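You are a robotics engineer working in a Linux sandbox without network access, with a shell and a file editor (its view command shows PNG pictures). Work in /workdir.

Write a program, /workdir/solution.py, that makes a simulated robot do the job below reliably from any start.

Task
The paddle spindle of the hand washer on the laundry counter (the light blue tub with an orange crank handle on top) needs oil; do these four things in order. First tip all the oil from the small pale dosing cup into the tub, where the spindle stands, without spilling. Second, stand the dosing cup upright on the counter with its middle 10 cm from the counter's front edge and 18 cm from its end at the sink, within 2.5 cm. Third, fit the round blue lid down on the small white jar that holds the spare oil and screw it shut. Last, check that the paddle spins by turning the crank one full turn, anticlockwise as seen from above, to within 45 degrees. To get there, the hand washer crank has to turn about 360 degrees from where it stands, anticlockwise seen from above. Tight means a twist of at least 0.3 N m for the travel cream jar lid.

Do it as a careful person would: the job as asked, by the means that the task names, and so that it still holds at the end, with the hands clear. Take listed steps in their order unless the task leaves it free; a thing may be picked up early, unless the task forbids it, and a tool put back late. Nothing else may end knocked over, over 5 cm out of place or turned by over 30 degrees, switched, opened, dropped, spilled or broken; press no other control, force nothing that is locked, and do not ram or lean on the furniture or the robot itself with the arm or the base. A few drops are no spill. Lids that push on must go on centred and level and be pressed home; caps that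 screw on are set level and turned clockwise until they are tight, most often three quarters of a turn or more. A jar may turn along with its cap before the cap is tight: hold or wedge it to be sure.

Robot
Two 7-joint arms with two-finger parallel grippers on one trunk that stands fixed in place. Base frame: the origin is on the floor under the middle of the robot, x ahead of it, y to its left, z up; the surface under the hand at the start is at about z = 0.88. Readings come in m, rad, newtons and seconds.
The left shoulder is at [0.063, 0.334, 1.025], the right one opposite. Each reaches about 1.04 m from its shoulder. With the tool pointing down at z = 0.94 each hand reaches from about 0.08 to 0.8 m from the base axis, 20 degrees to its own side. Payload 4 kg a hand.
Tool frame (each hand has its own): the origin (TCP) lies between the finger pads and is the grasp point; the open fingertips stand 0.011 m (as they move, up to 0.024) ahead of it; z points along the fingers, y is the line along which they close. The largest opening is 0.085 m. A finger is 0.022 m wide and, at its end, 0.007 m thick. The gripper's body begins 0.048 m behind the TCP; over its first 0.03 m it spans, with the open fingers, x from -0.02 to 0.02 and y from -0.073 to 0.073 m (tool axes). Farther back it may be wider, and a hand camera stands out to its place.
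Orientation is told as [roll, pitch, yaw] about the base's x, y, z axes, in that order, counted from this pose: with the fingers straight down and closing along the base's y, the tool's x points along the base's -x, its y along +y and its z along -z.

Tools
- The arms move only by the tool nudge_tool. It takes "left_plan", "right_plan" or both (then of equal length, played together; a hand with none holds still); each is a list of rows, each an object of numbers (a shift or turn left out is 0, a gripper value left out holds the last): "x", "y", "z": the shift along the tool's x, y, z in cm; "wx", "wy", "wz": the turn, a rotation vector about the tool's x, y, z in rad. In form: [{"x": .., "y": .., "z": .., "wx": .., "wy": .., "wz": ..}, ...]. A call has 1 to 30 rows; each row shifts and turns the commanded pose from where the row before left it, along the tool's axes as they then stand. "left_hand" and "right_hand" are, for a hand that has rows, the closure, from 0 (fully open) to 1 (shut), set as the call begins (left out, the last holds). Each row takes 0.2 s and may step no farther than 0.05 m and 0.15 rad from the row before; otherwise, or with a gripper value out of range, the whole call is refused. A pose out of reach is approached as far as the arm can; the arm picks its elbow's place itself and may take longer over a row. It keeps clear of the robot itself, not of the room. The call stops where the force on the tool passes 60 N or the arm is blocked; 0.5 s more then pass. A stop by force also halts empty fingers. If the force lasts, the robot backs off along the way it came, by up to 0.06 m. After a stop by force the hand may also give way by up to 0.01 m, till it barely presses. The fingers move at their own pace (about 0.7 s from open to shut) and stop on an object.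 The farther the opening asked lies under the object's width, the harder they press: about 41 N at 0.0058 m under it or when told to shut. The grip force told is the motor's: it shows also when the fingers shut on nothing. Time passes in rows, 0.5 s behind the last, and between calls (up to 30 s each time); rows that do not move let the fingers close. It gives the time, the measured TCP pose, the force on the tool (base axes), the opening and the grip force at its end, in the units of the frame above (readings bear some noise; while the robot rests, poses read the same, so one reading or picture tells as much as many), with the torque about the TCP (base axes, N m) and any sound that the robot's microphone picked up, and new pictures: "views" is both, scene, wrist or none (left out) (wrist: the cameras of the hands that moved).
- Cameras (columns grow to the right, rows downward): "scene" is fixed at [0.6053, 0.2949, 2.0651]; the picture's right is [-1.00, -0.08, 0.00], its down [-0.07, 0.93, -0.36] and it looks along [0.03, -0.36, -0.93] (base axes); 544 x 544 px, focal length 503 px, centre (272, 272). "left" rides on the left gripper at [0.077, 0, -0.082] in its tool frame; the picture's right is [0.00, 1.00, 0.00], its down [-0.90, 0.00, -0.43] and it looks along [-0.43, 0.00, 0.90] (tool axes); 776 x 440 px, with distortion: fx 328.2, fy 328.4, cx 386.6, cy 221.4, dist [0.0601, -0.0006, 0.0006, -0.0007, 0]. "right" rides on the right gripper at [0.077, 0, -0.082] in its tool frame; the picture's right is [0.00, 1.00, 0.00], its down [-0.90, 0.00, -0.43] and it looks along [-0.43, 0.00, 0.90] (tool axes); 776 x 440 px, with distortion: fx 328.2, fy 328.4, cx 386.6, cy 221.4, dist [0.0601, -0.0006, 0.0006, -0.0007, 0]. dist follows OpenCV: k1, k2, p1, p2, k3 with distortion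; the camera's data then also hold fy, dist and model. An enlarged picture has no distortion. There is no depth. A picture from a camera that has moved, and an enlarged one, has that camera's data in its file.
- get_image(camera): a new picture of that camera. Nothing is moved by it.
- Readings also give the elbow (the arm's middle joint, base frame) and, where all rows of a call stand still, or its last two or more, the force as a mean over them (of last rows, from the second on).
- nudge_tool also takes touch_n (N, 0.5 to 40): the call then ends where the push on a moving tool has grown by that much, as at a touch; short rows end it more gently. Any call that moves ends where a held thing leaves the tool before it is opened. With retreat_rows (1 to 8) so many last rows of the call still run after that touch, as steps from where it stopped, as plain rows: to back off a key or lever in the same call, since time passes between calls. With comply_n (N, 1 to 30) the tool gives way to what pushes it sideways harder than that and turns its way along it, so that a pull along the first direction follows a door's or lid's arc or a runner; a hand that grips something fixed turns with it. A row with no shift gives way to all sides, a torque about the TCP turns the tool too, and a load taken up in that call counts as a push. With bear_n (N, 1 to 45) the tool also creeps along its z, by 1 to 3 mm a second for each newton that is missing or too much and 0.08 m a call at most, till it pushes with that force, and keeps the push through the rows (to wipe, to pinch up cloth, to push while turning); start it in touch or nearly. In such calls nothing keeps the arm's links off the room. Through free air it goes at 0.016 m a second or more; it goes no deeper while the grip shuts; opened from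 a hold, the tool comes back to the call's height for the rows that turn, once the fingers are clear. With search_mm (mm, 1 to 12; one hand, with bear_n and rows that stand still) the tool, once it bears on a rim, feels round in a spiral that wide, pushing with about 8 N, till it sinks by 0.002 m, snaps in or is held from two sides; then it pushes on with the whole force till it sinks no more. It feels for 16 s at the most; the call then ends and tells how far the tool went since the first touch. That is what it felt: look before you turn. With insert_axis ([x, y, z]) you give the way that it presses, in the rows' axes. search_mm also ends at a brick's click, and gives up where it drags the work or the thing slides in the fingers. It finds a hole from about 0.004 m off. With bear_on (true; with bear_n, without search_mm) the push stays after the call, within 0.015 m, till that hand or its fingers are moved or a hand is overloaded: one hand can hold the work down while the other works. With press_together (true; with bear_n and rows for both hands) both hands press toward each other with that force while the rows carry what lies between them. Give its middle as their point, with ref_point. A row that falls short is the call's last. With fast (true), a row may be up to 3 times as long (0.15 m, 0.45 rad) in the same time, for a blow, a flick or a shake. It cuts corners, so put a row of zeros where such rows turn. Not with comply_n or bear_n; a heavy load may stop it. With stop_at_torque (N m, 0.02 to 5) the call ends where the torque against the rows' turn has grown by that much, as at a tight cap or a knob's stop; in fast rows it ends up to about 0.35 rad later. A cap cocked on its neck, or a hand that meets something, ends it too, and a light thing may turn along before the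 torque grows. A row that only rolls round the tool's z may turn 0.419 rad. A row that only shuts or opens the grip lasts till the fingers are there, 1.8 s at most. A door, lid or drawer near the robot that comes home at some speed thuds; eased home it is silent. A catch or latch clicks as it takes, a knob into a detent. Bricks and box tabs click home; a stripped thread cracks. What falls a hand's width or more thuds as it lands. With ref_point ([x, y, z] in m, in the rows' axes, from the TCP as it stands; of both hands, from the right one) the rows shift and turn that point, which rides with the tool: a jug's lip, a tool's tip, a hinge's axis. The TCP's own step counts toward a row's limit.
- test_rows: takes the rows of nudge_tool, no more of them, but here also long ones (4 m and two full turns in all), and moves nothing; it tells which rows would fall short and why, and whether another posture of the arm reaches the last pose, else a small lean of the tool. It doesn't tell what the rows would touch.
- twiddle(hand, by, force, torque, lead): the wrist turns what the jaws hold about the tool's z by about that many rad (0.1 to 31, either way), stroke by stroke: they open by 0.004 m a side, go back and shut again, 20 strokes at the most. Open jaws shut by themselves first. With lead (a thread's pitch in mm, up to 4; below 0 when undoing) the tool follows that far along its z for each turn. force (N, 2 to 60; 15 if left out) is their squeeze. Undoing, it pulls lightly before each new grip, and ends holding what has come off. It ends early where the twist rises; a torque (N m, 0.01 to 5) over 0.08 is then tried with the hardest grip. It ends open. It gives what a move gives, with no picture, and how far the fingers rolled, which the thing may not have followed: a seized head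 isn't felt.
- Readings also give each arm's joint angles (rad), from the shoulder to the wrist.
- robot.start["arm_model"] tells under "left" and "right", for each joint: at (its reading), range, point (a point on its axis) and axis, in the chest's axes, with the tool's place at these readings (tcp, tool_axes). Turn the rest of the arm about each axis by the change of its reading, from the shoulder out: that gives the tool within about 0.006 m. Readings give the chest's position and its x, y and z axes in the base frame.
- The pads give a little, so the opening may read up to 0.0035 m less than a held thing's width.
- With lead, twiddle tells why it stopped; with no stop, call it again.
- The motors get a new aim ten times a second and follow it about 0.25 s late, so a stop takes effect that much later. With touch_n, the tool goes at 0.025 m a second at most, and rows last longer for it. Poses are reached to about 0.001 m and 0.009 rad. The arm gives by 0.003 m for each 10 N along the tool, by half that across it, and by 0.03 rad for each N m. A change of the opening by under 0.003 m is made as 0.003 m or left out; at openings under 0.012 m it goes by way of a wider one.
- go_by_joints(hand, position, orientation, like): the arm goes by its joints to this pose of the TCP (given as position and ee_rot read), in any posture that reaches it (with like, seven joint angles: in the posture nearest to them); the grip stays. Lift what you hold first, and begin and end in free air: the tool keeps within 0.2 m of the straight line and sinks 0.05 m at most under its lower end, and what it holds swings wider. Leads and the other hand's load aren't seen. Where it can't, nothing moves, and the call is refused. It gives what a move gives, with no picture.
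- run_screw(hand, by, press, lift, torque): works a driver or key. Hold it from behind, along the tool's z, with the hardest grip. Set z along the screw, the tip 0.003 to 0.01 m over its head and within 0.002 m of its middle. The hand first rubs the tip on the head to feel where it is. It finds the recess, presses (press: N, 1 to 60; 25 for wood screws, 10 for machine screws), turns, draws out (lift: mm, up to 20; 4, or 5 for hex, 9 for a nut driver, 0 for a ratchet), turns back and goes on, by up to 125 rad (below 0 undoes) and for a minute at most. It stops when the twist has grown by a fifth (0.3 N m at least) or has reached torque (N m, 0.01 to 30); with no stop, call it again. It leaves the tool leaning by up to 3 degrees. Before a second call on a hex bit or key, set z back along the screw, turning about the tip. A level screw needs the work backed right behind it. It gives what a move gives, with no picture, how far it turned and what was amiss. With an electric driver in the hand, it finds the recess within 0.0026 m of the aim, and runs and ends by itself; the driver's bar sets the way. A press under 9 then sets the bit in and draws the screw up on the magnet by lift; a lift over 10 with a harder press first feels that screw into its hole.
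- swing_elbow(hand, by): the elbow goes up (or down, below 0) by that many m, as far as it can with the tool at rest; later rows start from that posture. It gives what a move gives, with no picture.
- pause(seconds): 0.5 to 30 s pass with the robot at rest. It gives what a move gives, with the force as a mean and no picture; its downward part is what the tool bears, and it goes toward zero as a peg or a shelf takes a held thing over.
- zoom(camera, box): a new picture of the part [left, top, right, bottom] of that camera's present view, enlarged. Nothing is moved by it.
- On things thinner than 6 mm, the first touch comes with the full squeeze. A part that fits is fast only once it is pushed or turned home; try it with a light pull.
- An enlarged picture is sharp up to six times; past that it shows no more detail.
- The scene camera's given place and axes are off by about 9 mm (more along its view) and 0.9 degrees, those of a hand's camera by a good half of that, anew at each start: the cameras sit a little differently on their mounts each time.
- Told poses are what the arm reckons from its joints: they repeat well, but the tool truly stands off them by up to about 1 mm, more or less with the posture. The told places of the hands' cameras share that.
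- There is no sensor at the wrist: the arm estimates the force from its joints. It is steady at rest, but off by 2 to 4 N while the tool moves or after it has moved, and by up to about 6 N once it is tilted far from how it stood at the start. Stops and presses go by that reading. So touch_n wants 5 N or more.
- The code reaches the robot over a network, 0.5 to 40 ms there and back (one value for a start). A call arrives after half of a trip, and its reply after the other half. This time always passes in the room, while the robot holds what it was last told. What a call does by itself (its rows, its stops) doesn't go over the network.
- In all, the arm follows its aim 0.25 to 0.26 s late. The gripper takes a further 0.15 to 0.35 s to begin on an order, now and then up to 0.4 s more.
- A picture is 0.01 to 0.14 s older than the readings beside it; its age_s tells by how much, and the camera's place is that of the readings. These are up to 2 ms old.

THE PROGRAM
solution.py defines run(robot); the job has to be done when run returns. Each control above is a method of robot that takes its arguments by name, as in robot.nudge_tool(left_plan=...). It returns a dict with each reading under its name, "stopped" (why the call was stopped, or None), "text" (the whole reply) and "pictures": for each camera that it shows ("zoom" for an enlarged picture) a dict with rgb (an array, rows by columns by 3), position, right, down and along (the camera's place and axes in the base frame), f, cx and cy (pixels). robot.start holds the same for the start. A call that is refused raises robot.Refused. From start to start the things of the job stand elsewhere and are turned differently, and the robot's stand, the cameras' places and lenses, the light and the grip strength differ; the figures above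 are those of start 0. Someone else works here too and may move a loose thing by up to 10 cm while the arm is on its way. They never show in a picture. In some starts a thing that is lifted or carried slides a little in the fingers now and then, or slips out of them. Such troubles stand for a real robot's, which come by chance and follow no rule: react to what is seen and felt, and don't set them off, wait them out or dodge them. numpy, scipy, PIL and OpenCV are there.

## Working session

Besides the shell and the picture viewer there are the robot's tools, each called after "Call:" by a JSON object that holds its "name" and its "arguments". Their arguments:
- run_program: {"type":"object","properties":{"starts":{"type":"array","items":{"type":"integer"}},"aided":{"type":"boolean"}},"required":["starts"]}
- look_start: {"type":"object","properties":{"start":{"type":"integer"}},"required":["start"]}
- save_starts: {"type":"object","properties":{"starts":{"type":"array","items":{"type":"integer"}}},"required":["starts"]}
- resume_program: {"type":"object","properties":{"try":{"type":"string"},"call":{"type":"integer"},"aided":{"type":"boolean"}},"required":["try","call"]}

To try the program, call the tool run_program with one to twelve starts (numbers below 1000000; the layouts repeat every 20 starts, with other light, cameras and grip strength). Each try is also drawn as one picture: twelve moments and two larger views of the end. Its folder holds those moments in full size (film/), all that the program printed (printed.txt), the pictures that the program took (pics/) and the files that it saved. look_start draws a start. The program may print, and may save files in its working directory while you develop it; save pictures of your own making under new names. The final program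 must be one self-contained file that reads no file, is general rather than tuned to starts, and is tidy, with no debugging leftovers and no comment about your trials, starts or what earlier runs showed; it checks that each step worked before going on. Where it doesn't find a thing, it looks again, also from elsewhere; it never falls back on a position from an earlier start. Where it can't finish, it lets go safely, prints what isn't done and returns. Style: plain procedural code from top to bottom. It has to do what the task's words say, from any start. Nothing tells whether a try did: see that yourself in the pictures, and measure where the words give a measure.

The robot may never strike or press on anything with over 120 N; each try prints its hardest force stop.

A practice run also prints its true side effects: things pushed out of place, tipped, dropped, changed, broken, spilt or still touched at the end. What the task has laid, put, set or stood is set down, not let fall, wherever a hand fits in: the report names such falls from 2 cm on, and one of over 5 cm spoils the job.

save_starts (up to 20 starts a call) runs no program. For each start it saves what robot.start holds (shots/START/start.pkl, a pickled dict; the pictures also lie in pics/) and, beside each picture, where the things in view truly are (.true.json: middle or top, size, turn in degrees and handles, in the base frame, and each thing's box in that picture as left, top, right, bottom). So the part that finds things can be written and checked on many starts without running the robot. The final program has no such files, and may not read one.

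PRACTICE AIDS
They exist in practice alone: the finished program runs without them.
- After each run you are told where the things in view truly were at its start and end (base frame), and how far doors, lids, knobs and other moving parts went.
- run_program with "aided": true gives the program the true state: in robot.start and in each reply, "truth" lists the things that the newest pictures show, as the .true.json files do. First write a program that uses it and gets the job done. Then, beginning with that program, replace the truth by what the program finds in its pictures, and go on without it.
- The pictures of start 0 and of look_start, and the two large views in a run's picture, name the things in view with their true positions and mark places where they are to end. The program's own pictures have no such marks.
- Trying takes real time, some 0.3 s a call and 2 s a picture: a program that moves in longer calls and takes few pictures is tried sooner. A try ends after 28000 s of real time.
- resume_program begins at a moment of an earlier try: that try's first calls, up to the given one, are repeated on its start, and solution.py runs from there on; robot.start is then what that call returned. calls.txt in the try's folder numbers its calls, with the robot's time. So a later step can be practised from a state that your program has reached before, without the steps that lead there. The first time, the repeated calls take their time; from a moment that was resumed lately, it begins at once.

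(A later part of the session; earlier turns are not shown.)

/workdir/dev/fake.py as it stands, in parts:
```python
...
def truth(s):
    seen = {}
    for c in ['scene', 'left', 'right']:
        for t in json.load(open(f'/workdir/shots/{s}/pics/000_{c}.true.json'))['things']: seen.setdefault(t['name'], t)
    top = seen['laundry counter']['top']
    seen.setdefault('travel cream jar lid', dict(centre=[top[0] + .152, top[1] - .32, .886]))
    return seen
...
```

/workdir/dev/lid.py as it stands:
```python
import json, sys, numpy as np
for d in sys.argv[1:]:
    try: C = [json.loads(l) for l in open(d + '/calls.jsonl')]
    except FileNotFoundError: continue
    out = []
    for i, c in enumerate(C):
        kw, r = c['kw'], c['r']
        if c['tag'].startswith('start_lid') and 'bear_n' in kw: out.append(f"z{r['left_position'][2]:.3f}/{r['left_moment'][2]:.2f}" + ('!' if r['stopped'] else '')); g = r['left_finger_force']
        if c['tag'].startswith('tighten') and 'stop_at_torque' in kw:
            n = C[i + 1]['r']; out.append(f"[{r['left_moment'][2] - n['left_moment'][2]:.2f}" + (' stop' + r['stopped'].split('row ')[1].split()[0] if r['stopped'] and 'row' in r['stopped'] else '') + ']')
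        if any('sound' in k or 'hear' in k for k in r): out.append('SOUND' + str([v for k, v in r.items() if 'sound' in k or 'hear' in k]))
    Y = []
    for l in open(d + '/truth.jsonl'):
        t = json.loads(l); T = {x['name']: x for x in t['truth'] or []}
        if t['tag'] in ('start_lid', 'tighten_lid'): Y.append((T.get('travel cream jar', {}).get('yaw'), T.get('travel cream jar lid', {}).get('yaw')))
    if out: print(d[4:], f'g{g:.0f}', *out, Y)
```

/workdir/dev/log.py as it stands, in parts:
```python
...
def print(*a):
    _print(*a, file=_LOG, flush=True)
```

```bash
cd /workdir/dev; cat main.py wrap.py | cmp - ../solution.py && echo "solution = main + wrap"; ls ../runs | tail -3; cd ../runs; python ../dev/lid.py 070_*; grep -E "find_ring tub|pin_cloth|draw_cup|take_off_cloth|MOVED (hand|blue)|lean 65" 070_start29/log.txt | sed -E 's/ M \[[^]]*\]//; s/the commanded pose.*//' | cut -c1-150
```

```text
solution = main + wrap
069_start11
069_start3
070_start29
start29 g26 z0.944/-0.24 z0.943/-0.03 z0.942/-0.26 z0.942/-0.04 [0.81] [0.00 stop14] [(114.0, 101.0), (104.0, -115.0), (81.0, 165.0)]
  > find_ring tub [ 0.645 -0.257  1.04 ] ERR [1. 2.] 0.5s
  > find_ring tub [ 0.6445 -0.2575  1.04  ] ERR [0.5 1.5] 0.0s
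24 take_off_cloth:712 r t44.8 [0.4495, -0.5, 1.2501] q [1.3,-0.8,1.2,1.4,0.1,1.3,0.8] F [0.7, -0.7, -0.4] w 0.0 22.8 {right: 1, right_hand: 1.0} 
  > free_grip 48 off 0 lean 65 clear 0.039 0.0s
28 pin_cloth:679 r t64.5 [0.4125, 0.0492, 1.0227] q [0.5,0.3,-0.3,2.4,-0.1,-0.7,0.1] F [-0.3, 0.0, 1.8] w 0.0 23.7 {right: 20} 
29 pin_cloth:680 r t66.2 [0.439, 0.0768, 0.9166] q [0.6,0.7,-0.3,2.4,-0.1,-1.1,0.2] F [0.7, -0.7, 0.3] w 0.0 23.2 {right: 6} 
30 pin_cloth:681 r t69.2 [0.4383, 0.0764, 0.9026] q [0.6,0.7,-0.3,2.4,-0.1,-1.1,0.2] F [0.7, -0.7, 3.4] w 0.0 23.7 {right: 16, touch_n: 8} stopped in 
31 pin_cloth:684 r t70.1 [0.4385, 0.0764, 0.9021] q [0.6,0.7,-0.3,2.4,-0.1,-1.1,0.2] F [-0.2, -0.9, 9.8] w 0.0 23.5 {right: 2} 
32 pin_cloth:684 r t71.0 [0.4384, 0.0763, 0.9016] q [0.6,0.7,-0.3,2.4,-0.0,-1.2,0.2] F [-1.5, -3.7, 16.3] w 0.0 23.2 {right: 2} 
33 pin_cloth:684 r t71.9 [0.4385, 0.0767, 0.9016] q [0.6,0.7,-0.3,2.4,-0.1,-1.1,0.2] F [-3.2, -6.0, 24.4] w 0.0 23.3 {right: 2} 
34 pin_cloth:684 r t72.8 [0.4385, 0.0768, 0.9013] q [0.6,0.7,-0.3,2.4,-0.1,-1.2,0.2] F [-2.6, -7.1, 29.7] w 0.0 23.1 {right: 2} 
35 pin_cloth:684 r t73.8 [0.4388, 0.0768, 0.9014] q [0.6,0.7,-0.3,2.4,-0.1,-1.1,0.2] F [-5.1, -8.2, 38.2] w 0.0 23.5 {right: 2} 
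36 draw_cup:696 l t80.4 [0.5397, 0.0577, 0.9332] q [-0.2,0.7,-0.4,1.8,-0.9,0.8,2.6] F [-0.5, -0.6, -0.1] w 0.0532 27.2 {left: 30} 
   MOVED blue sock [0.434, 0.082, 0.883] -> [0.443, 0.081, 0.883] None
37 draw_cup:696 l t81.5 [0.5443, 0.0561, 0.933] q [-0.2,0.7,-0.4,1.7,-0.9,0.8,2.6] F [-1.0, 0.2, -0.7] w 0.0532 26.4 {left: 3} 
38 draw_cup:698 l t84.2 [0.5645, 0.0518, 0.9452] q [-0.0,0.8,-0.2,1.3,-0.7,1.2,2.0] F [0.2, 0.3, 1.3] w 0.0532 26.8 {left: 7} 
39 take_off_cloth:720 r t87.3 [0.4167, 0.052, 0.9991] q [0.5,0.3,-0.3,2.4,-0.1,-0.7,0.1] F [1.4, -0.4, 2.7] w 0.0 23.3 {right: 13} 
40 take_off_cloth:720 r t88.4 [0.4143, 0.05, 1.0216] q [0.5,0.3,-0.3,2.4,-0.1,-0.7,0.1] F [1.3, -1.3, 1.4] w 0.0 23.2 {right: 3} 
44 take_off_cloth:722 r t102.0 [0.4513, -0.4988, 1.2507] q [-0.8,0.2,0.2,1.4,-0.9,1.7,1.6] F [0.2, -0.1, 1.5] w 0.0 23.8 {right: 7} 
45 take_off_cloth:723 r t104.5 [0.4505, -0.4996, 1.2512] q [-0.8,0.2,0.2,1.4,-0.9,1.7,1.6] F [0.0, -0.2, 0.6] w 0.0851 0.0 {right: 1, right_hand: 0.0}
  > find_ring tub [ 0.6445 -0.2605  1.04  ] ERR [ 0.5 -1.5] 0.0s
  > find_ring tub [ 0.6415 -0.2575  1.04  ] ERR [-2.5  1.5] 0.0s
  > find_ring tub [ 0.6445 -0.2605  1.04  ] ERR [ 0.5 -1.5] 0.0s
  > find_ring tub [ 0.645 -0.257  1.04 ] ERR [1. 2.] 0.1s
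  > find_ring tub [ 0.642 -0.257  1.04 ] ERR [1. 3.] 0.1s
```

```bash
cd /workdir/runs; grep -E "start_lid|tighten_lid|held_lid" 070_start29/log.txt | sed -E 's/q \[[^]]*\] //; s/the commanded pose.*//; s/ref_point.*//' | cut -c1-200; python - <<'EOF'
import json
for d in ('070_start29', '068_start101', '067_start135', '067_start126', '069_start3', '066_start129'):
    print(d, end=' ')
    for l in open(f'/workdir/runs/{d}/truth.jsonl'):
        t = json.loads(l); T = {x['name']: x for x in t['truth'] or []}
        if t['tag'] in ('start_lid', 'tighten_lid'): print({k: v for k, v in T.get('travel cream jar lid', {}).items() if k in ('centre', 'top_z', 'tilt', 'yaw', 'turned', 'joint')}, end=' ')
    print()
EOF
```

```text
77 start_lid:783 l t184.7 [0.4139, 0.1767, 0.9798] F [-0.3, -1.1, 0.0] M [0.1, -0.14, -0.4] w 0.0581 28.7 {left: 16} 
78 start_lid:784 l t185.4 [0.4141, 0.1766, 0.9797] F [-0.3, -1.1, 0.0] M [0.09, -0.14, -0.39] w 0.0581 29.1 {left: 1, views: wrist} 
  > held_lid [-0.0003 -0.0008 -0.0112] 0.0s
79 start_lid:794 l t187.4 [0.3915, 0.2362, 0.9556] F [0.3, -0.3, 0.0] M [-0.05, 0.1, 0.01] w 0.0574 26.8 {left: 6} 
80 start_lid:795 l t191.2 [0.3918, 0.2344, 0.9443] F [2.0, -0.7, 0.0] M [0.04, 0.33, -0.18] w 0.0574 26.7 {left: 20, touch_n: 6} stopped in row 16 (left hand): the force on the tool changed by as much
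81 start_lid:798 l t192.5 [0.3922, 0.2344, 0.9441] F [-1.1, 0.3, 15.7] M [0.04, 0.59, -0.24] w 0.0574 26.8 {left: 4, bear_n: 16.02} 
82 start_lid:800 l t195.6 [0.3954, 0.232, 0.9434] F [1.5, -2.4, 15.5] M [-0.23, 0.21, -0.03] w 0.0574 26.8 {left: 13, bear_n: 16.02, stop_at_torque: 0.6, 
83 start_lid:800 l t198.7 [0.394, 0.2304, 0.9424] F [0.8, -3.9, 17.6] M [0.19, 0.27, -0.26] w 0.0574 27.2 {left: 13, bear_n: 16.02, stop_at_torque: 0.6, 
84 start_lid:800 l t202.2 [0.3919, 0.2309, 0.9415] F [-1.3, -3.5, 16.4] M [-0.08, 0.05, -0.04] w 0.0574 26.0 {left: 13, bear_n: 16.02, stop_at_torque: 0.6, 
85 start_lid:802 l t203.8 [0.3918, 0.2309, 0.9416] F [0.4, -1.3, 1.6] M [0.07, 0.04, -0.14] w 0.0806 0.1 {left: 1, left_hand: 0.059} 
86 start_lid:803 l t205.1 [0.3907, 0.2329, 0.9942] F [1.1, -1.2, -0.5] M [0.0, 0.03, -0.23] w 0.0806 0.0 {left: 4} 
87 start_lid:803 l t205.8 [0.3922, 0.2312, 1.002] F [-0.4, -1.1, -2.2] M [0.0, -0.2, -0.31] w 0.0806 0.0 {left: 1} 
88 start_lid:805 l t207.9 [0.37, 0.2683, 1.0208] F [-1.8, 0.1, 0.8] M [-0.04, -0.32, -0.3] w 0.0806 0.0 {left: 8} 
89 start_lid:806 l t208.7 [0.3701, 0.2679, 1.0208] F [-1.7, 0.1, 0.6] M [-0.04, -0.31, -0.3] w 0.0806 0.1 {left: 1, views: wrist} 
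90 tighten_lid:823 l t213.2 [0.4344, 0.3107, 1.0402] F [-0.3, -2.4, 0.0] M [0.04, -0.22, -0.21] w 0.0806 0.1 {left: 20} 
94 tighten_lid:825 r t228.2 [0.3865, 0.2244, 0.9526] F [1.4, -2.0, 0.7] M [0.18, 0.21, 0.37] w 0.0851 0.1 {right: 25} 
95 tighten_lid:826 r t230.0 [0.3911, 0.2255, 0.9023] F [0.5, -1.6, 0.0] M [0.18, -0.05, 0.23] w 0.0851 0.0 {right: 6} 
96 tighten_lid:827 r t231.8 [0.391, 0.2255, 0.9023] F [1.1, -0.8, 1.4] M [0.02, -0.02, 0.32] w 0.0555 28.7 {right: 1, right_hand: 1.0} 
97 tighten_lid:829 l t234.3 [0.3943, 0.2419, 0.9414] F [0.6, 0.2, -0.5] M [-0.08, 0.16, -0.09] w 0.0806 0.0 {left: 10} 
98 tighten_lid:832 l t236.1 [0.3949, 0.2419, 0.9418] F [2.8, -0.6, 0.3] M [0.02, 0.05, -0.31] w 0.0566 28.1 {left: 1, left_hand: 1.0} 
99 tighten_lid:834 l t243.9 [0.4025, 0.237, 0.941] F [4.7, -2.7, 1.0] M [-0.05, 0.14, 0.27] w 0.0566 28.7 {left: 30, stop_at_torque: 0.8} 
100 tighten_lid:838 l t245.0 [0.4009, 0.2374, 0.9408] F [0.8, -1.4, 1.0] M [0.03, 0.25, -0.54] w 0.0752 0.1 {left: 1, left_hand: 0.118} 
101 tighten_lid:842 l t247.3 [0.3942, 0.2413, 0.9415] F [0.5, -1.5, 2.0] M [0.32, -0.01, -0.23] w 0.0752 0.1 {left: 9} 
102 tighten_lid:832 l t248.9 [0.3947, 0.2417, 0.9415] F [2.9, -1.7, 1.8] M [0.21, -0.01, -0.31] w 0.0581 28.6 {left: 1, left_hand: 1.0} 
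103 tighten_lid:834 l t253.5 [0.3974, 0.2391, 0.9423] F [1.4, -3.2, -0.4] M [0.11, 0.16, -0.25] w 0.0574 27.1 {left: 30, stop_at_torque: 0.8} stopped in row 14 (left hand): the torque grew by the amou
104 tighten_lid:838 l t254.6 [0.3973, 0.2391, 0.9422] F [0.4, -2.6, -0.8] M [0.15, 0.16, -0.25] w 0.0752 0.0 {left: 1, left_hand: 0.118} 
105 tighten_lid:843 l t255.8 [0.3973, 0.2391, 0.9422] F [0.4, -2.6, -0.9] M [0.14, 0.16, -0.25] w 0.0802 0.0 {left: 1, left_hand: 0.059} 
106 tighten_lid:845 l t257.5 [0.4341, 0.311, 1.0413] F [-0.6, -3.4, -1.3] M [0.43, -0.31, -0.3] w 0.0802 0.0 {left: 6} 
107 tighten_lid:846 l t260.8 [0.5, 0.4205, 1.1591] F [0.0, -2.2, -0.7] M [0.22, -0.19, -0.19] w 0.0802 0.0 {left: 14} 
108 tighten_lid:847 r t262.1 [0.3904, 0.2271, 0.9034] F [1.4, -1.0, 0.0] M [0.16, 0.21, 0.29] w 0.0851 0.1 {right: 1, right_hand: 0.0} 
109 tighten_lid:848 r t263.9 [0.3901, 0.2266, 1.0033] F [0.5, -0.8, -0.4] M [0.23, 0.05, 0.19] w 0.0851 0.2 {right: 6} 
110 tighten_lid:851 r t264.6 [0.3902, 0.2267, 1.0034] F [0.4, -0.9, -0.2] M [0.21, 0.09, 0.19] w 0.0851 0.0 {right: 1, views: wrist} 
070_start29 {'centre': [0.414, 0.175, 0.963], 'yaw': 101.0, 'tilt': 0} {'centre': [0.392, 0.232, 0.925], 'yaw': -115.0, 'tilt': 0} {'centre': [0.392, 0.229, 0.924], 'yaw': 165.0, 'tilt': 0} 
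068_start101 {'centre': [0.309, 0.308, 0.962], 'yaw': 125.0, 'tilt': 0} {'centre': [0.269, 0.351, 0.925], 'yaw': -97.0, 'tilt': 0} {'centre': [0.266, 0.345, 0.925], 'yaw': -176.0, 'tilt': 0} 
067_start135 {'centre': [0.343, 0.303, 0.962], 'yaw': 116.0, 'tilt': 1} {'centre': [0.305, 0.348, 0.925], 'yaw': -106.0, 'tilt': 0} {'centre': [0.306, 0.348, 0.925], 'yaw': -148.0, 'tilt': 0} 
067_start126 {'centre': [0.349, 0.038, 0.965], 'yaw': 76.0, 'tilt': 0} {'centre': [0.354, 0.096, 0.925], 'yaw': -147.0, 'tilt': 0} {'centre': [0.354, 0.097, 0.925], 'yaw': 167.0, 'tilt': 0} 
069_start3 {'centre': [0.443, 0.139, 0.964], 'yaw': 98.0, 'tilt': 0} {'centre': [0.375, 0.206, 0.964], 'yaw': 104.0, 'tilt': 0} {'centre': [0.353, 0.262, 0.925], 'yaw': -119.0, 'tilt': 0} {'centre': [0.355, 0.26, 0.924], 'yaw': -173.0, 'tilt': 0} 
066_start129 {'centre': [0.413, 0.176, 0.961], 'yaw': 101.0, 'tilt': 0} {'centre': [0.392, 0.233, 0.925], 'yaw': -122.0, 'tilt': 0} {'centre': [0.393, 0.233, 0.924], 'yaw': -175.0, 'tilt': 0} 
```

```bash
cd /workdir/dev; cp main.py main_v5.py; cp main.py ../solution.py; python -c "import ast; ast.parse(open('../solution.py').read())"; grep -nE "truth|open\(|pickle|json" ../solution.py; md5sum ../solution.py
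```

```text
2be338a5a24f25edf5fe97c16012b1b0  ../solution.py
```

Call:
{"name": "run_program", "arguments": {"starts": [200,201,202,203,204,205,206,207,208,209]}}

```text
start 200: the program ran to its end; ended at 286 s after 118 calls; force stops 0; side effects: none; picture: runs/071_start200/film.png
truly, at the start (base frame, m): dosing cup middle [0.375, -0.196, 0.908], turned -148.0 degrees; hand washer middle [0.714, -0.296, 0.98], turned 69.0 degrees; laundry counter top [0.478, 0.33, 0.88], turned -90.0 degrees; travel cream jar middle [0.38, 0.288, 0.903], turned 10.0 degrees; hand washer crank middle [0.739, -0.306, 1.028], turned to -0.0 degrees (shut 0.0, open 360.0); blue sock middle [0.478, 0.035, 0.883], its own corners [[0.528, 0.111, 0.883], [0.469, 0.134, 0.883], [0.4, -0.032, 0.883], [0.456, -0.079, 0.883]], 100% lying open; scouring sponge middle [0.45, -0.37, 0.896]; travel cream jar lid middle [0.63, 0.01, 0.886], turned 90.0 degrees
truly, at the end (base frame, m): dosing cup middle [0.431, -0.238, 0.908], turned -143.0 degrees; hand washer middle [0.712, -0.295, 0.98], turned 70.0 degrees; laundry counter top [0.478, 0.33, 0.88], turned -90.0 degrees; travel cream jar middle [0.382, 0.286, 0.903], turned -8.0 degrees; hand washer crank middle [0.737, -0.304, 1.028], turned to 359.3 degrees (shut 0.0, open 360.0); green flannel middle [0.487, 0.503, 0.883], its own corners [[0.625, 0.361, 0.886], [0.631, 0.62, 0.888], [0.367, 0.634, 0.883], [0.359, 0.374, 0.883]], 100% lying open; travel cream jar lid middle [0.382, 0.286, 0.924], turned -176.0 degrees; red sock middle [0.586, 0.254, 0.883], its own corners [[0.607, 0.342, 0.883], [0.544, 0.344, 0.883], [0.536, 0.164, 0.883], [0.605, 0.139, 0.883]], 100% lying open; canvas shoe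 middle [0.75, 0.43, 0.943], turned 98.0 degrees; mould remover spray trigger middle [0.917, -0.05, 1.105], turned to -0.0 degrees (shut 0.0, open 20.0); washing powder tub middle [0.44, 0.78, 0.924], turned -90.0 degrees
truly, parts that move: hand washer crank turns from 0 (shut) to 360 (open) degrees: -0 at the start, -0 to 359.3 on the way, 359.3 at the end; tap spout turns from 0 (shut) to 60 (open) degrees: 0 at the start, 0 to 0 on the way, 0 at the end; right laundry counter door turns from 0 (shut) to 100 (open) degrees: 0 at the start, 0 to 0 on the way, 0 at the end; top middle laundry counter drawer slides from 0 (shut) to 380 (open) mm: 0 at the start, 0 to 0 on the way, 0 at the end; mould remover spray trigger turns from 0 (shut) to 20 (open) degrees: -0 at the start, -0 to -0 on the way, -0 at the end; hot tap turns from 0 (shut) to 85 (open) degrees: 0 at the start, 0 to 0 on the way, 0 at the end
Done: pour the oil into the tub.
Done: stand the cup at its place.
Done: screw the lid on the jar.
Done: turn the crank once.

start 201: the program ran to its end; ended at 289 s after 121 calls; force stops 0; side effects: none; picture: runs/071_start201/film.png
truly, at the start (base frame, m): dosing cup middle [0.399, -0.189, 0.908], turned -79.0 degrees; hand washer middle [0.618, -0.17, 0.98], turned -90.0 degrees; laundry counter top [0.378, 0.38, 0.88], turned -90.0 degrees; travel cream jar middle [0.269, 0.353, 0.903], turned 125.0 degrees; hand washer crank middle [0.591, -0.17, 1.028], turned to -0.0 degrees (shut 0.0, open 360.0); blue sock middle [0.378, 0.085, 0.883], its own corners [[0.428, 0.161, 0.883], [0.369, 0.184, 0.883], [0.3, 0.018, 0.883], [0.356, -0.029, 0.883]], 100% lying open; scouring sponge middle [0.35, -0.32, 0.896]; travel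 cream jar lid middle [0.53, 0.06, 0.886], turned 90.0 degrees; red sock middle [0.486, 0.304, 0.883], its own corners [[0.507, 0.392, 0.883], [0.444, 0.394, 0.883], [0.436, 0.214, 0.883], [0.505, 0.189, 0.883]], 100% lying open; laundry soap bar middle [0.61, 0.17, 0.893], turned 90.0 degrees
truly, at the end (base frame, m): dosing cup middle [0.329, -0.188, 0.908], turned -143.0 degrees; hand washer middle [0.616, -0.173, 0.98], turned -89.0 degrees; laundry counter top [0.378, 0.38, 0.88], turned -90.0 degrees; travel cream jar middle [0.272, 0.353, 0.903], turned 120.0 degrees; hand washer crank middle [0.589, -0.171, 1.028], turned to 354.8 degrees (shut 0.0, open 360.0); canvas shoe middle [0.65, 0.48, 0.943], turned 98.0 degrees; red sock middle [0.486, 0.304, 0.883], its own corners [[0.507, 0.392, 0.883], [0.444, 0.394, 0.883], [0.436, 0.214, 0.883], [0.505, 0.189, 0.883]], 100% lying open; green flannel middle [0.387, 0.553, 0.883], its own corners [[0.525, 0.411, 0.886], [0.531, 0.67, 0.888], [0.267, 0.684, 0.883], [0.259, 0.424, 0.883]], 100% lying open; travel cream jar lid middle [0.272, 0.353, 0.924], turned -150.0 degrees; laundry soap bar middle [0.61, 0.17, 0.893], turned 90.0 degrees; mould remover spray trigger middle [0.817, 0.0, 1.105], turned to -0.0 degrees (shut 0.0, open 20.0); scrubbing brush middle [0.73, 0.167, 0.922], turned 95.0 degrees; mould remover spray middle [0.78, 0.0, 1.015], turned -180.0 degrees
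truly, parts that move: hand washer crank turns from 0 (shut) to 360 (open) degrees: -0 at the start, -0 to 354.8 on the way, 354.8 at the end; mould remover spray trigger turns from 0 (shut) to 20 (open) degrees: -0 at the start, -0 to -0 on the way, -0 at the end; tap spout turns from 0 (shut) to 60 (open) degrees: 0 at the start, 0 to 0 on the way, 0 at the end; top middle laundry counter drawer slides from 0 (shut) to 380 (open) mm: 0 at the start, 0 to 0 on the way, 0 at the end
Done: pour the oil into the tub.
Done: stand the cup at its place.
Done: screw the lid on the jar.
Done: turn the crank once.

start 202: the program ran to its end; ended at 283 s after 120 calls; force stops 0; side effects: none; picture: runs/071_start202/film.png
truly, at the start (base frame, m): dosing cup middle [0.27, 0.146, 0.908], turned -26.0 degrees; hand washer middle [0.609, -0.237, 0.98], turned -80.0 degrees; laundry counter top [0.378, 0.38, 0.88], turned -90.0 degrees; travel cream jar middle [0.286, 0.26, 0.903], turned -67.0 degrees; hand washer crank middle [0.582, -0.241, 1.028], turned to -0.0 degrees (shut 0.0, open 360.0); blue sock middle [0.378, 0.085, 0.883], its own corners [[0.428, 0.161, 0.883], [0.369, 0.184, 0.883], [0.3, 0.018, 0.883], [0.356, -0.029, 0.883]], 100% lying open; scouring sponge middle [0.35, -0.32, 0.896]; travel cream jar lid middle [0.53, 0.06, 0.886], turned 90.0 degrees; laundry soap bar middle [0.61, 0.17, 0.893], turned 90.0 degrees; red sock middle [0.486, 0.304, 0.883], its own corners [[0.507, 0.392, 0.883], [0.444, 0.394, 0.883], [0.436, 0.214, 0.883], [0.505, 0.189, 0.883]], 100% lying open
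truly, at the end (base frame, m): dosing cup middle [0.331, -0.19, 0.908], turned -167.0 degrees; hand washer middle [0.608, -0.238, 0.98], turned -80.0 degrees; laundry counter top [0.378, 0.38, 0.88], turned -90.0 degrees; travel cream jar middle [0.288, 0.259, 0.903], turned -78.0 degrees; hand washer crank middle [0.581, -0.242, 1.028], turned to 358.7 degrees (shut 0.0, open 360.0); canvas shoe middle [0.65, 0.48, 0.943], turned 98.0 degrees; red sock middle [0.486, 0.304, 0.883], its own corners [[0.507, 0.392, 0.883], [0.444, 0.394, 0.883], [0.436, 0.214, 0.883], [0.505, 0.189, 0.883]], 100% lying open; green flannel middle [0.387, 0.553, 0.883], its own corners [[0.525, 0.411, 0.886], [0.531, 0.67, 0.888], [0.267, 0.684, 0.883], [0.259, 0.424, 0.883]], 100% lying open; travel cream jar lid middle [0.288, 0.259, 0.924], turned -178.0 degrees; laundry soap bar middle [0.61, 0.17, 0.893], turned 90.0 degrees; scrubbing brush middle [0.73, 0.167, 0.922], turned 95.0 degrees; scouring sponge middle [0.35, -0.32, 0.896]
truly, parts that move: hand washer crank turns from 0 (shut) to 360 (open) degrees: -0 at the start, -0.4 to 358.7 on the way, 358.7 at the end; mould remover spray trigger turns from 0 (shut) to 20 (open) degrees: -0 at the start, -0 to -0 on the way, -0 at the end; tap spout turns from 0 (shut) to 60 (open) degrees: 0 at the start, 0 to 0 on the way, 0 at the end; top middle laundry counter drawer slides from 0 (shut) to 380 (open) mm: 0 at the start, 0 to 0 on the way, 0 at the end; hot tap turns from 0 (shut) to 85 (open) degrees: 0 at the start, 0 to 0 on the way, 0 at the end
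Done: pour the oil into the tub.
Done: stand the cup at its place.
Done: screw the lid on the jar.
Done: turn the crank once.

start 203: the program ran to its end; ended at 285 s after 120 calls; force stops 0; side effects: none; picture: runs/071_start203/film.png
truly, at the start (base frame, m): dosing cup middle [0.309, -0.059, 0.908], turned 78.0 degrees; hand washer middle [0.636, -0.228, 0.98], turned 83.0 degrees; laundry counter top [0.428, 0.38, 0.88], turned -90.0 degrees; travel cream jar middle [0.352, 0.262, 0.903], turned -123.0 degrees; hand washer crank middle [0.662, -0.231, 1.028], turned to -0.0 degrees (shut 0.0, open 360.0); blue sock middle [0.428, 0.085, 0.883], its own corners [[0.477, 0.161, 0.883], [0.419, 0.184, 0.883], [0.35, 0.018, 0.883], [0.406, -0.029, 0.883]], 100% lying open; scouring sponge middle [0.4, -0.32, 0.896]; travel cream jar lid middle [0.58, 0.06, 0.886], turned 90.0 degrees; red sock middle [0.536, 0.304, 0.883], its own corners [[0.557, 0.392, 0.883], [0.494, 0.394, 0.883], [0.486, 0.215, 0.883], [0.555, 0.189, 0.883]], 100% lying open
truly, at the end (base frame, m): dosing cup middle [0.382, -0.191, 0.908], turned 101.0 degrees; hand washer middle [0.632, -0.229, 0.98], turned 83.0 degrees; laundry counter top [0.428, 0.38, 0.88], turned -90.0 degrees; travel cream jar middle [0.355, 0.261, 0.903], turned -140.0 degrees; hand washer crank middle [0.659, -0.232, 1.028], turned to 361.5 degrees (shut 0.0, open 360.0); red sock middle [0.536, 0.304, 0.883], its own corners [[0.557, 0.392, 0.883], [0.494, 0.394, 0.883], [0.486, 0.215, 0.883], [0.555, 0.189, 0.883]], 100% lying open; green flannel middle [0.437, 0.553, 0.883], its own corners [[0.574, 0.411, 0.886], [0.581, 0.671, 0.888], [0.317, 0.685, 0.883], [0.309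, 0.425, 0.883]], 100% lying open; travel cream jar lid middle [0.355, 0.261, 0.924], turned 177.0 degrees; canvas shoe middle [0.7, 0.48, 0.943], turned 98.0 degrees; laundry soap bar middle [0.66, 0.17, 0.893], turned 90.0 degrees; mould remover spray trigger middle [0.867, 0.0, 1.105], turned to -0.0 degrees (shut 0.0, open 20.0); blue sock middle [0.428, 0.085, 0.883], its own corners [[0.477, 0.161, 0.883], [0.419, 0.184, 0.883], [0.35, 0.018, 0.883], [0.406, -0.029, 0.883]], 100% lying open; scouring sponge middle [0.4, -0.32, 0.896]
truly, parts that move: hand washer crank turns from 0 (shut) to 360 (open) degrees: -0 at the start, -0 to 361.6 on the way, 361.5 at the end; tap spout turns from 0 (shut) to 60 (open) degrees: 0 at the start, 0 to 0 on the way, 0 at the end; right laundry counter door turns from 0 (shut) to 100 (open) degrees: 0 at the start, 0 to 0 on the way, 0 at the end; mould remover spray trigger turns from 0 (shut) to 20 (open) degrees: -0 at the start, -0 to -0 on the way, -0 at the end; hot tap turns from 0 (shut) to 85 (open) degrees: 0 at the start, 0 to 0 on the way, 0 at the end
Done: pour the oil into the tub.
Done: stand the cup at its place.
Done: screw the lid on the jar.
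Done: turn the crank once.

start 204: the program ran to its end; ended at 287 s after 119 calls; force stops 0; side effects: none; picture: runs/071_start204/film.png
truly, at the start (base frame, m): dosing cup middle [0.42, 0.136, 0.908], turned -113.0 degrees; hand washer middle [0.683, -0.243, 0.98], turned -180.0 degrees; laundry counter top [0.478, 0.38, 0.88], turned -90.0 degrees; travel cream jar middle [0.39, 0.346, 0.903], turned 146.0 degrees; hand washer crank middle [0.683, -0.216, 1.028], turned to -0.0 degrees (shut 0.0, open 360.0); blue sock middle [0.478, 0.085, 0.883], its own corners [[0.528, 0.161, 0.883], [0.469, 0.184, 0.883], [0.4, 0.018, 0.883], [0.456, -0.029, 0.883]], 100% lying open; scouring sponge middle [0.45, -0.32, 0.896]
truly, at the end (base frame, m): dosing cup middle [0.432, -0.19, 0.908], turned -106.0 degrees; hand washer middle [0.686, -0.24, 0.98], turned -176.0 degrees; laundry counter top [0.478, 0.38, 0.88], turned -90.0 degrees; travel cream jar middle [0.392, 0.345, 0.903], turned 131.0 degrees; hand washer crank middle [0.685, -0.213, 1.028], turned to 359.9 degrees (shut 0.0, open 360.0); travel cream jar lid middle [0.392, 0.345, 0.924], turned -167.0 degrees; green flannel middle [0.487, 0.553, 0.883], its own corners [[0.625, 0.411, 0.886], [0.631, 0.67, 0.888], [0.367, 0.684, 0.883], [0.359, 0.424, 0.883]], 100% lying open; red sock middle [0.586, 0.304, 0.883], its own corners [[0.607, 0.392, 0.883], [0.544, 0.394, 0.883], [0.536, 0.214, 0.883], [0.605, 0.189, 0.883]], 100% lying open; canvas shoe middle [0.75, 0.48, 0.943], turned 98.0 degrees; laundry soap bar middle [0.71, 0.17, 0.893], turned 90.0 degrees; blue sock middle [0.478, 0.085, 0.883], its own corners [[0.528, 0.161, 0.883], [0.469, 0.184, 0.883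], [0.4, 0.018, 0.883], [0.456, -0.029, 0.883]], 100% lying open; scouring sponge middle [0.45, -0.32, 0.896]
truly, parts that move: hand washer crank turns from 0 (shut) to 360 (open) degrees: -0 at the start, -0.1 to 359.9 on the way, 359.9 at the end; tap spout turns from 0 (shut) to 60 (open) degrees: 0 at the start, 0 to 0 on the way, 0 at the end; top middle laundry counter drawer slides from 0 (shut) to 380 (open) mm: 0 at the start, 0 to 0 on the way, 0 at the end; mould remover spray trigger turns from 0 (shut) to 20 (open) degrees: -0 at the start, -0 to -0 on the way, -0 at the end; hot tap turns from 0 (shut) to 85 (open) degrees: 0 at the start, 0 to 0 on the way, 0 at the end
Done: pour the oil into the tub.
Done: stand the cup at its place.
Done: screw the lid on the jar.
Done: turn the crank once.

start 205: the program ran to its end; ended at 278 s after 118 calls; force stops 0; side effects: none; picture: runs/071_start205/film.png
truly, at the start (base frame, m): dosing cup middle [0.446, -0.186, 0.908], turned 148.0 degrees; hand washer middle [0.681, -0.194, 0.98], turned -6.0 degrees; laundry counter top [0.428, 0.38, 0.88], turned -90.0 degrees; travel cream jar middle [0.329, 0.25, 0.903], turned 108.0 degrees; hand washer crank middle [0.678, -0.22, 1.028], turned to 0.0 degrees (shut 0.0, open 360.0); blue sock middle [0.428, 0.085, 0.883], its own corners [[0.477, 0.161, 0.883], [0.419, 0.184, 0.883], [0.35, 0.018, 0.883], [0.406, -0.029, 0.883]], 100% lying open; scouring sponge middle [0.4, -0.32, 0.896]; travel cream jar lid middle [0.58, 0.06, 0.886], turned 90.0 degrees
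truly, at the end (base frame, m): dosing cup middle [0.379, -0.186, 0.908], turned 142.0 degrees; hand washer middle [0.68, -0.192, 0.98], turned -7.0 degrees; laundry counter top [0.428, 0.38, 0.88], turned -90.0 degrees; travel cream jar middle [0.331, 0.249, 0.903], turned 99.0 degrees; hand washer crank middle [0.677, -0.218, 1.028], turned to 359.4 degrees (shut 0.0, open 360.0); red sock middle [0.536, 0.304, 0.883], its own corners [[0.557, 0.392, 0.883], [0.494, 0.394, 0.883], [0.486, 0.215, 0.883], [0.555, 0.189, 0.883]], 100% lying open; green flannel middle [0.437, 0.553, 0.883], its own corners [[0.574, 0.411, 0.886], [0.581, 0.671, 0.888], [0.317, 0.685, 0.883], [0.309, 0.425, 0.883]], 100% lying open; canvas shoe middle [0.7, 0.48, 0.943], turned 98.0 degrees; travel cream jar lid middle [0.331, 0.249, 0.924], turned -178.0 degrees; mould remover spray trigger middle [0.867, 0.0, 1.105], turned to -0.0 degrees (shut 0.0, open 20.0); laundry soap bar middle [0.66, 0.17, 0.893], turned 90.0 degrees; blue sock middle [0.428, 0.085, 0.883], its own corners [[0.477, 0.161, 0.883], [0.419, 0.184, 0.883], [0.35, 0.018, 0.883], [0.406, -0.029, 0.883]], 100% lying open; mould remover spray middle [0.83, 0.0, 1.015], turned -180.0 degrees
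truly, parts that move: hand washer crank turns from 0 (shut) to 360 (open) degrees: 0 at the start, 0 to 359.7 on the way, 359.4 at the end; tap spout turns from 0 (shut) to 60 (open) degrees: 0 at the start, 0 to 0 on the way, 0 at the end; mould remover spray trigger turns from 0 (shut) to 20 (open) degrees: -0 at the start, -0 to -0 on the way, -0 at the end; top middle laundry counter drawer slides from 0 (shut) to 380 (open) mm: 0 at the start, 0 to 0 on the way, 0 at the end
Done: pour the oil into the tub.
Done: stand the cup at its place.
Done: screw the lid on the jar.
Done: turn the crank once.

start 206: the program ran to its end; ended at 282 s after 118 calls; force stops 0; side effects: none; picture: runs/071_start206/film.png
truly, at the start (base frame, m): dosing cup middle [0.368, -0.151, 0.908], turned -80.0 degrees; hand washer middle [0.705, -0.257, 0.98], turned -180.0 degrees; laundry counter top [0.478, 0.38, 0.88], turned -90.0 degrees; travel cream jar middle [0.353, 0.098, 0.903], turned 85.0 degrees; hand washer crank middle [0.705, -0.23, 1.028], turned to -0.0 degrees (shut 0.0, open 360.0); blue sock middle [0.478, 0.085, 0.883], its own corners [[0.528, 0.161, 0.883], [0.469, 0.184, 0.883], [0.4, 0.018, 0.883], [0.456, -0.029, 0.883]], 100% lying open; scouring sponge middle [0.45, -0.32, 0.896]; travel cream jar lid middle [0.63, 0.06, 0.886], turned 90.0 degrees
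truly, at the end (base frame, m): dosing cup middle [0.428, -0.19, 0.908], turned -75.0 degrees; hand washer middle [0.704, -0.259, 0.98], turned -179.0 degrees; laundry counter top [0.478, 0.38, 0.88], turned -90.0 degrees; travel cream jar middle [0.356, 0.096, 0.903], turned 75.0 degrees; hand washer crank middle [0.704, -0.233, 1.028], turned to 358.7 degrees (shut 0.0, open 360.0); green flannel middle [0.487, 0.553, 0.883], its own corners [[0.625, 0.411, 0.886], [0.631, 0.67, 0.888], [0.367, 0.684, 0.883], [0.359, 0.424, 0.883]], 100% lying open; red sock middle [0.586, 0.304, 0.883], its own corners [[0.607, 0.392, 0.883], [0.544, 0.394, 0.883], [0.536, 0.214, 0.883], [0.605, 0.189, 0.883]], 100% lying open; canvas shoe middle [0.75, 0.48, 0.943], turned 98.0 degrees; laundry soap bar middle [0.71, 0.17, 0.893], turned 90.0 degrees; travel cream jar lid middle [0.356, 0.096, 0.924], turned 157.0 degrees; mould remover spray trigger middle [0.917, 0.0, 1.105], turned to -0.0 degrees (shut 0.0, open 20.0); blue sock middle [0.478, 0.085, 0.883], its own corners [[0.528, 0.161, 0.883], [0.469, 0.184, 0.883], [0.4, 0.018, 0.883], [0.456, -0.029, 0.883]], 100% lying open; scouring sponge middle [0.45, -0.32, 0.896]
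truly, parts that move: hand washer crank turns from 0 (shut) to 360 (open) degrees: -0 at the start, -0.1 to 358.7 on the way, 358.7 at the end; tap spout turns from 0 (shut) to 60 (open) degrees: 0 at the start, 0 to 0 on the way, 0 at the end; right laundry counter door turns from 0 (shut) to 100 (open) degrees: 0 at the start, 0 to 0 on the way, 0 at the end; mould remover spray trigger turns from 0 (shut) to 20 (open) degrees: -0 at the start, -0 to -0 on the way, -0 at the end; top middle laundry counter drawer slides from 0 (shut) to 380 (open) mm: 0 at the start, 0 to 0 on the way, 0 at the end; hot tap turns from 0 (shut) to 85 (open) degrees: 0 at the start, 0 to 0 on the way, 0 at the end
Done: pour the oil into the tub.
Done: stand the cup at its place.
Done: screw the lid on the jar.
Done: turn the crank once.

start 207: the program ran to its end; ended at 303 s after 126 calls; force stops 0; side effects: none; picture: runs/071_start207/film.png
truly, at the start (base frame, m): dosing cup middle [0.491, -0.119, 0.908], turned 177.0 degrees; hand washer middle [0.72, -0.253, 0.98], turned -14.0 degrees; laundry counter top [0.428, 0.38, 0.88], turned -90.0 degrees; travel cream jar middle [0.378, 0.352, 0.903], turned -77.0 degrees; hand washer crank middle [0.713, -0.278, 1.028], turned to -0.0 degrees (shut 0.0, open 360.0); blue sock middle [0.428, 0.085, 0.883], its own corners [[0.478, 0.161, 0.883], [0.419, 0.184, 0.883], [0.35, 0.018, 0.883], [0.406, -0.029, 0.883]], 100% lying open; scouring sponge middle [0.4, -0.32, 0.896]; travel cream jar lid middle [0.58, 0.06, 0.886], turned 90.0 degrees
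truly, at the end (base frame, m): dosing cup middle [0.379, -0.188, 0.908], turned 165.0 degrees; hand washer middle [0.724, -0.166, 0.98], turned -12.0 degrees; laundry counter top [0.428, 0.38, 0.88], turned -90.0 degrees; travel cream jar middle [0.38, 0.353, 0.903], turned -87.0 degrees; hand washer crank middle [0.717, -0.192, 1.028], turned to 358.1 degrees (shut 0.0, open 360.0); travel cream jar lid middle [0.38, 0.353, 0.924], turned -158.0 degrees; red sock middle [0.536, 0.304, 0.883], its own corners [[0.557, 0.392, 0.883], [0.494, 0.394, 0.883], [0.486, 0.214, 0.883], [0.555, 0.189, 0.883]], 100% lying open; green flannel middle [0.437, 0.553, 0.883], its own corners [[0.575, 0.411, 0.886], [0.581, 0.67, 0.888], [0.317, 0.684, 0.883], [0.309, 0.424, 0.883]], 100% lying open; canvas shoe middle [0.7, 0.48, 0.943], turned 98.0 degrees; mould remover spray trigger middle [0.867, 0.0, 1.105], turned to -0.0 degrees (shut 0.0, open 20.0); laundry soap bar middle [0.66, 0.17, 0.893], turned 90.0 degrees; mould remover spray middle [0.83, 0.0, 1.015], turned -180.0 degrees; blue sock middle [0.428, 0.085, 0.883], its own corners [[0.478, 0.161, 0.883], [0.419, 0.184, 0.883], [0.35, 0.018, 0.883], [0.406, -0.029, 0.883]], 100% lying open
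truly, parts that move: hand washer crank turns from 0 (shut) to 360 (open) degrees: -0 at the start, -0.8 to 358.1 on the way, 358.1 at the end; tap spout turns from 0 (shut) to 60 (open) degrees: 0 at the start, 0 to 0 on the way, 0 at the end; mould remover spray trigger turns from 0 (shut) to 20 (open) degrees: -0 at the start, -0 to -0 on the way, -0 at the end
Done: pour the oil into the tub.
Done: stand the cup at its place.
Done: screw the lid on the jar.
Done: turn the crank once.

start 208: the program ran to its end; ended at 337 s after 141 calls; force stops 0; side effects: none; picture: runs/071_start208/film.png
truly, at the start (base frame, m): dosing cup middle [0.498, 0.119, 0.911], turned 109.0 degrees; hand washer middle [0.655, -0.18, 0.98], turned -29.0 degrees; laundry counter top [0.428, 0.43, 0.88], turned -90.0 degrees; travel cream jar middle [0.423, 0.375, 0.903], turned -86.0 degrees; hand washer crank middle [0.642, -0.203, 1.028], turned to 0.0 degrees (shut 0.0, open 360.0); scouring sponge middle [0.4, -0.27, 0.896]; blue sock middle [0.429, 0.136, 0.883], its own corners [[0.477, 0.21, 0.883], [0.419, 0.235, 0.883], [0.354, 0.065, 0.883], [0.414, 0.022, 0.883]], 100% lying open; travel cream jar lid middle [0.58, 0.11, 0.886], turned 90.0 degrees
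truly, at the end (base frame, m): dosing cup middle [0.38, -0.141, 0.908], turned 134.0 degrees; hand washer middle [0.654, -0.181, 0.98], turned -29.0 degrees; laundry counter top [0.428, 0.43, 0.88], turned -90.0 degrees; travel cream jar middle [0.426, 0.375, 0.903], turned -95.0 degrees; hand washer crank middle [0.642, -0.205, 1.028], turned to 361.5 degrees (shut 0.0, open 360.0); travel cream jar lid middle [0.426, 0.375, 0.924], turned -159.0 degrees; red sock middle [0.536, 0.354, 0.883], its own corners [[0.557, 0.442, 0.883], [0.494, 0.444, 0.883], [0.486, 0.265, 0.883], [0.555, 0.239, 0.883]], 100% lying open; canvas shoe middle [0.7, 0.53, 0.943], turned 98.0 degrees; green flannel middle [0.437, 0.603, 0.883], its own corners [[0.574, 0.461, 0.886], [0.581, 0.721, 0.888], [0.317, 0.735, 0.883], [0.309, 0.475, 0.883]], 100% lying open; laundry soap bar middle [0.66, 0.22, 0.893], turned 90.0 degrees; blue sock middle [0.443, 0.132, 0.883], its own corners [[0.484, 0.206, 0.883], [0.426, 0.23, 0.883], [0.381, 0.052, 0.883], [0.448, 0.021, 0.883]], 100% lying open; scrubbing brush middle [0.78, 0.217, 0.922], turned 95.0 degrees; scouring sponge middle [0.4, -0.27, 0.896]
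truly, parts that move: hand washer crank turns from 0 (shut) to 360 (open) degrees: 0 at the start, 0 to 361.5 on the way, 361.5 at the end; tap spout turns from 0 (shut) to 60 (open) degrees: 0 at the start, 0 to 0 on the way, 0 at the end; mould remover spray trigger turns from 0 (shut) to 20 (open) degrees: -0 at the start, -0 to -0 on the way, -0 at the end
Done: pour the oil into the tub.
Done: stand the cup at its place.
Done: screw the lid on the jar.
Done: turn the crank once.

start 209: the program ran to its end; ended at 344 s after 141 calls; force stops 0; side effects: none; picture: runs/071_start209/film.png
truly, at the start (base frame, m): dosing cup middle [0.502, 0.068, 0.911], turned -159.0 degrees; hand washer middle [0.636, -0.259, 0.98], turned 92.0 degrees; laundry counter top [0.428, 0.38, 0.88], turned -90.0 degrees; travel cream jar middle [0.392, 0.233, 0.903], turned 114.0 degrees; hand washer crank middle [0.663, -0.258, 1.028], turned to -0.0 degrees (shut 0.0, open 360.0); blue sock middle [0.429, 0.084, 0.883], its own corners [[0.479, 0.158, 0.883], [0.42, 0.182, 0.883], [0.352, 0.019, 0.883], [0.409, -0.028, 0.883]], 100% lying open; scouring sponge middle [0.4, -0.32, 0.896]; travel cream jar lid middle [0.58, 0.06, 0.886], turned 90.0 degrees
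truly, at the end (base frame, m): dosing cup middle [0.377, -0.186, 0.908], turned -140.0 degrees; hand washer middle [0.634, -0.258, 0.98], turned 94.0 degrees; laundry counter top [0.428, 0.38, 0.88], turned -90.0 degrees; travel cream jar middle [0.387, 0.225, 0.903], turned 81.0 degrees; hand washer crank middle [0.66, -0.257, 1.028], turned to 357.9 degrees (shut 0.0, open 360.0); red sock middle [0.536, 0.304, 0.883], its own corners [[0.557, 0.392, 0.883], [0.494, 0.394, 0.883], [0.486, 0.214, 0.883], [0.555, 0.189, 0.883]], 100% lying open; green flannel middle [0.437, 0.553, 0.883], its own corners [[0.575, 0.411, 0.886], [0.581, 0.67, 0.888], [0.317, 0.684, 0.883], [0.309, 0.424, 0.883]], 100% lying open; travel cream jar lid middle [0.387, 0.225, 0.924], turned 159.0 degrees; canvas shoe middle [0.7, 0.48, 0.943], turned 98.0 degrees; laundry soap bar middle [0.66, 0.17, 0.893], turned 90.0 degrees; scouring sponge middle [0.4, -0.32, 0.896]; blue sock middle [0.437, 0.081, 0.883], its own corners [[0.478, 0.158, 0.883], [0.418, 0.178, 0.883], [0.368, 0.009, 0.883], [0.429, -0.033, 0.883]], 100% lying open
truly, parts that move: hand washer crank turns from 0 (shut) to 360 (open) degrees: -0 at the start, -0 to 358 on the way, 357.9 at the end; tap spout turns from 0 (shut) to 60 (open) degrees: 0 at the start, 0 to 0 on the way, 0 at the end; hot tap turns from 0 (shut) to 85 (open) degrees: 0 at the start, 0 to 0 on the way, 0 at the end
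Done: pour the oil into the tub.
Done: stand the cup at its place.
Done: screw the lid on the jar.
Done: turn the crank once.
```

```bash
cd /workdir; md5sum solution.py dev/main.py; wc -l solution.py; ls runs | tail -15
```

```text
2be338a5a24f25edf5fe97c16012b1b0  solution.py
2be338a5a24f25edf5fe97c16012b1b0  dev/main.py
942 solution.py
067_start139
068_start101
069_start11
069_start3
070_start29
071_start200
071_start201
071_start202
071_start203
071_start204
071_start205
071_start206
071_start207
071_start208
071_start209
```

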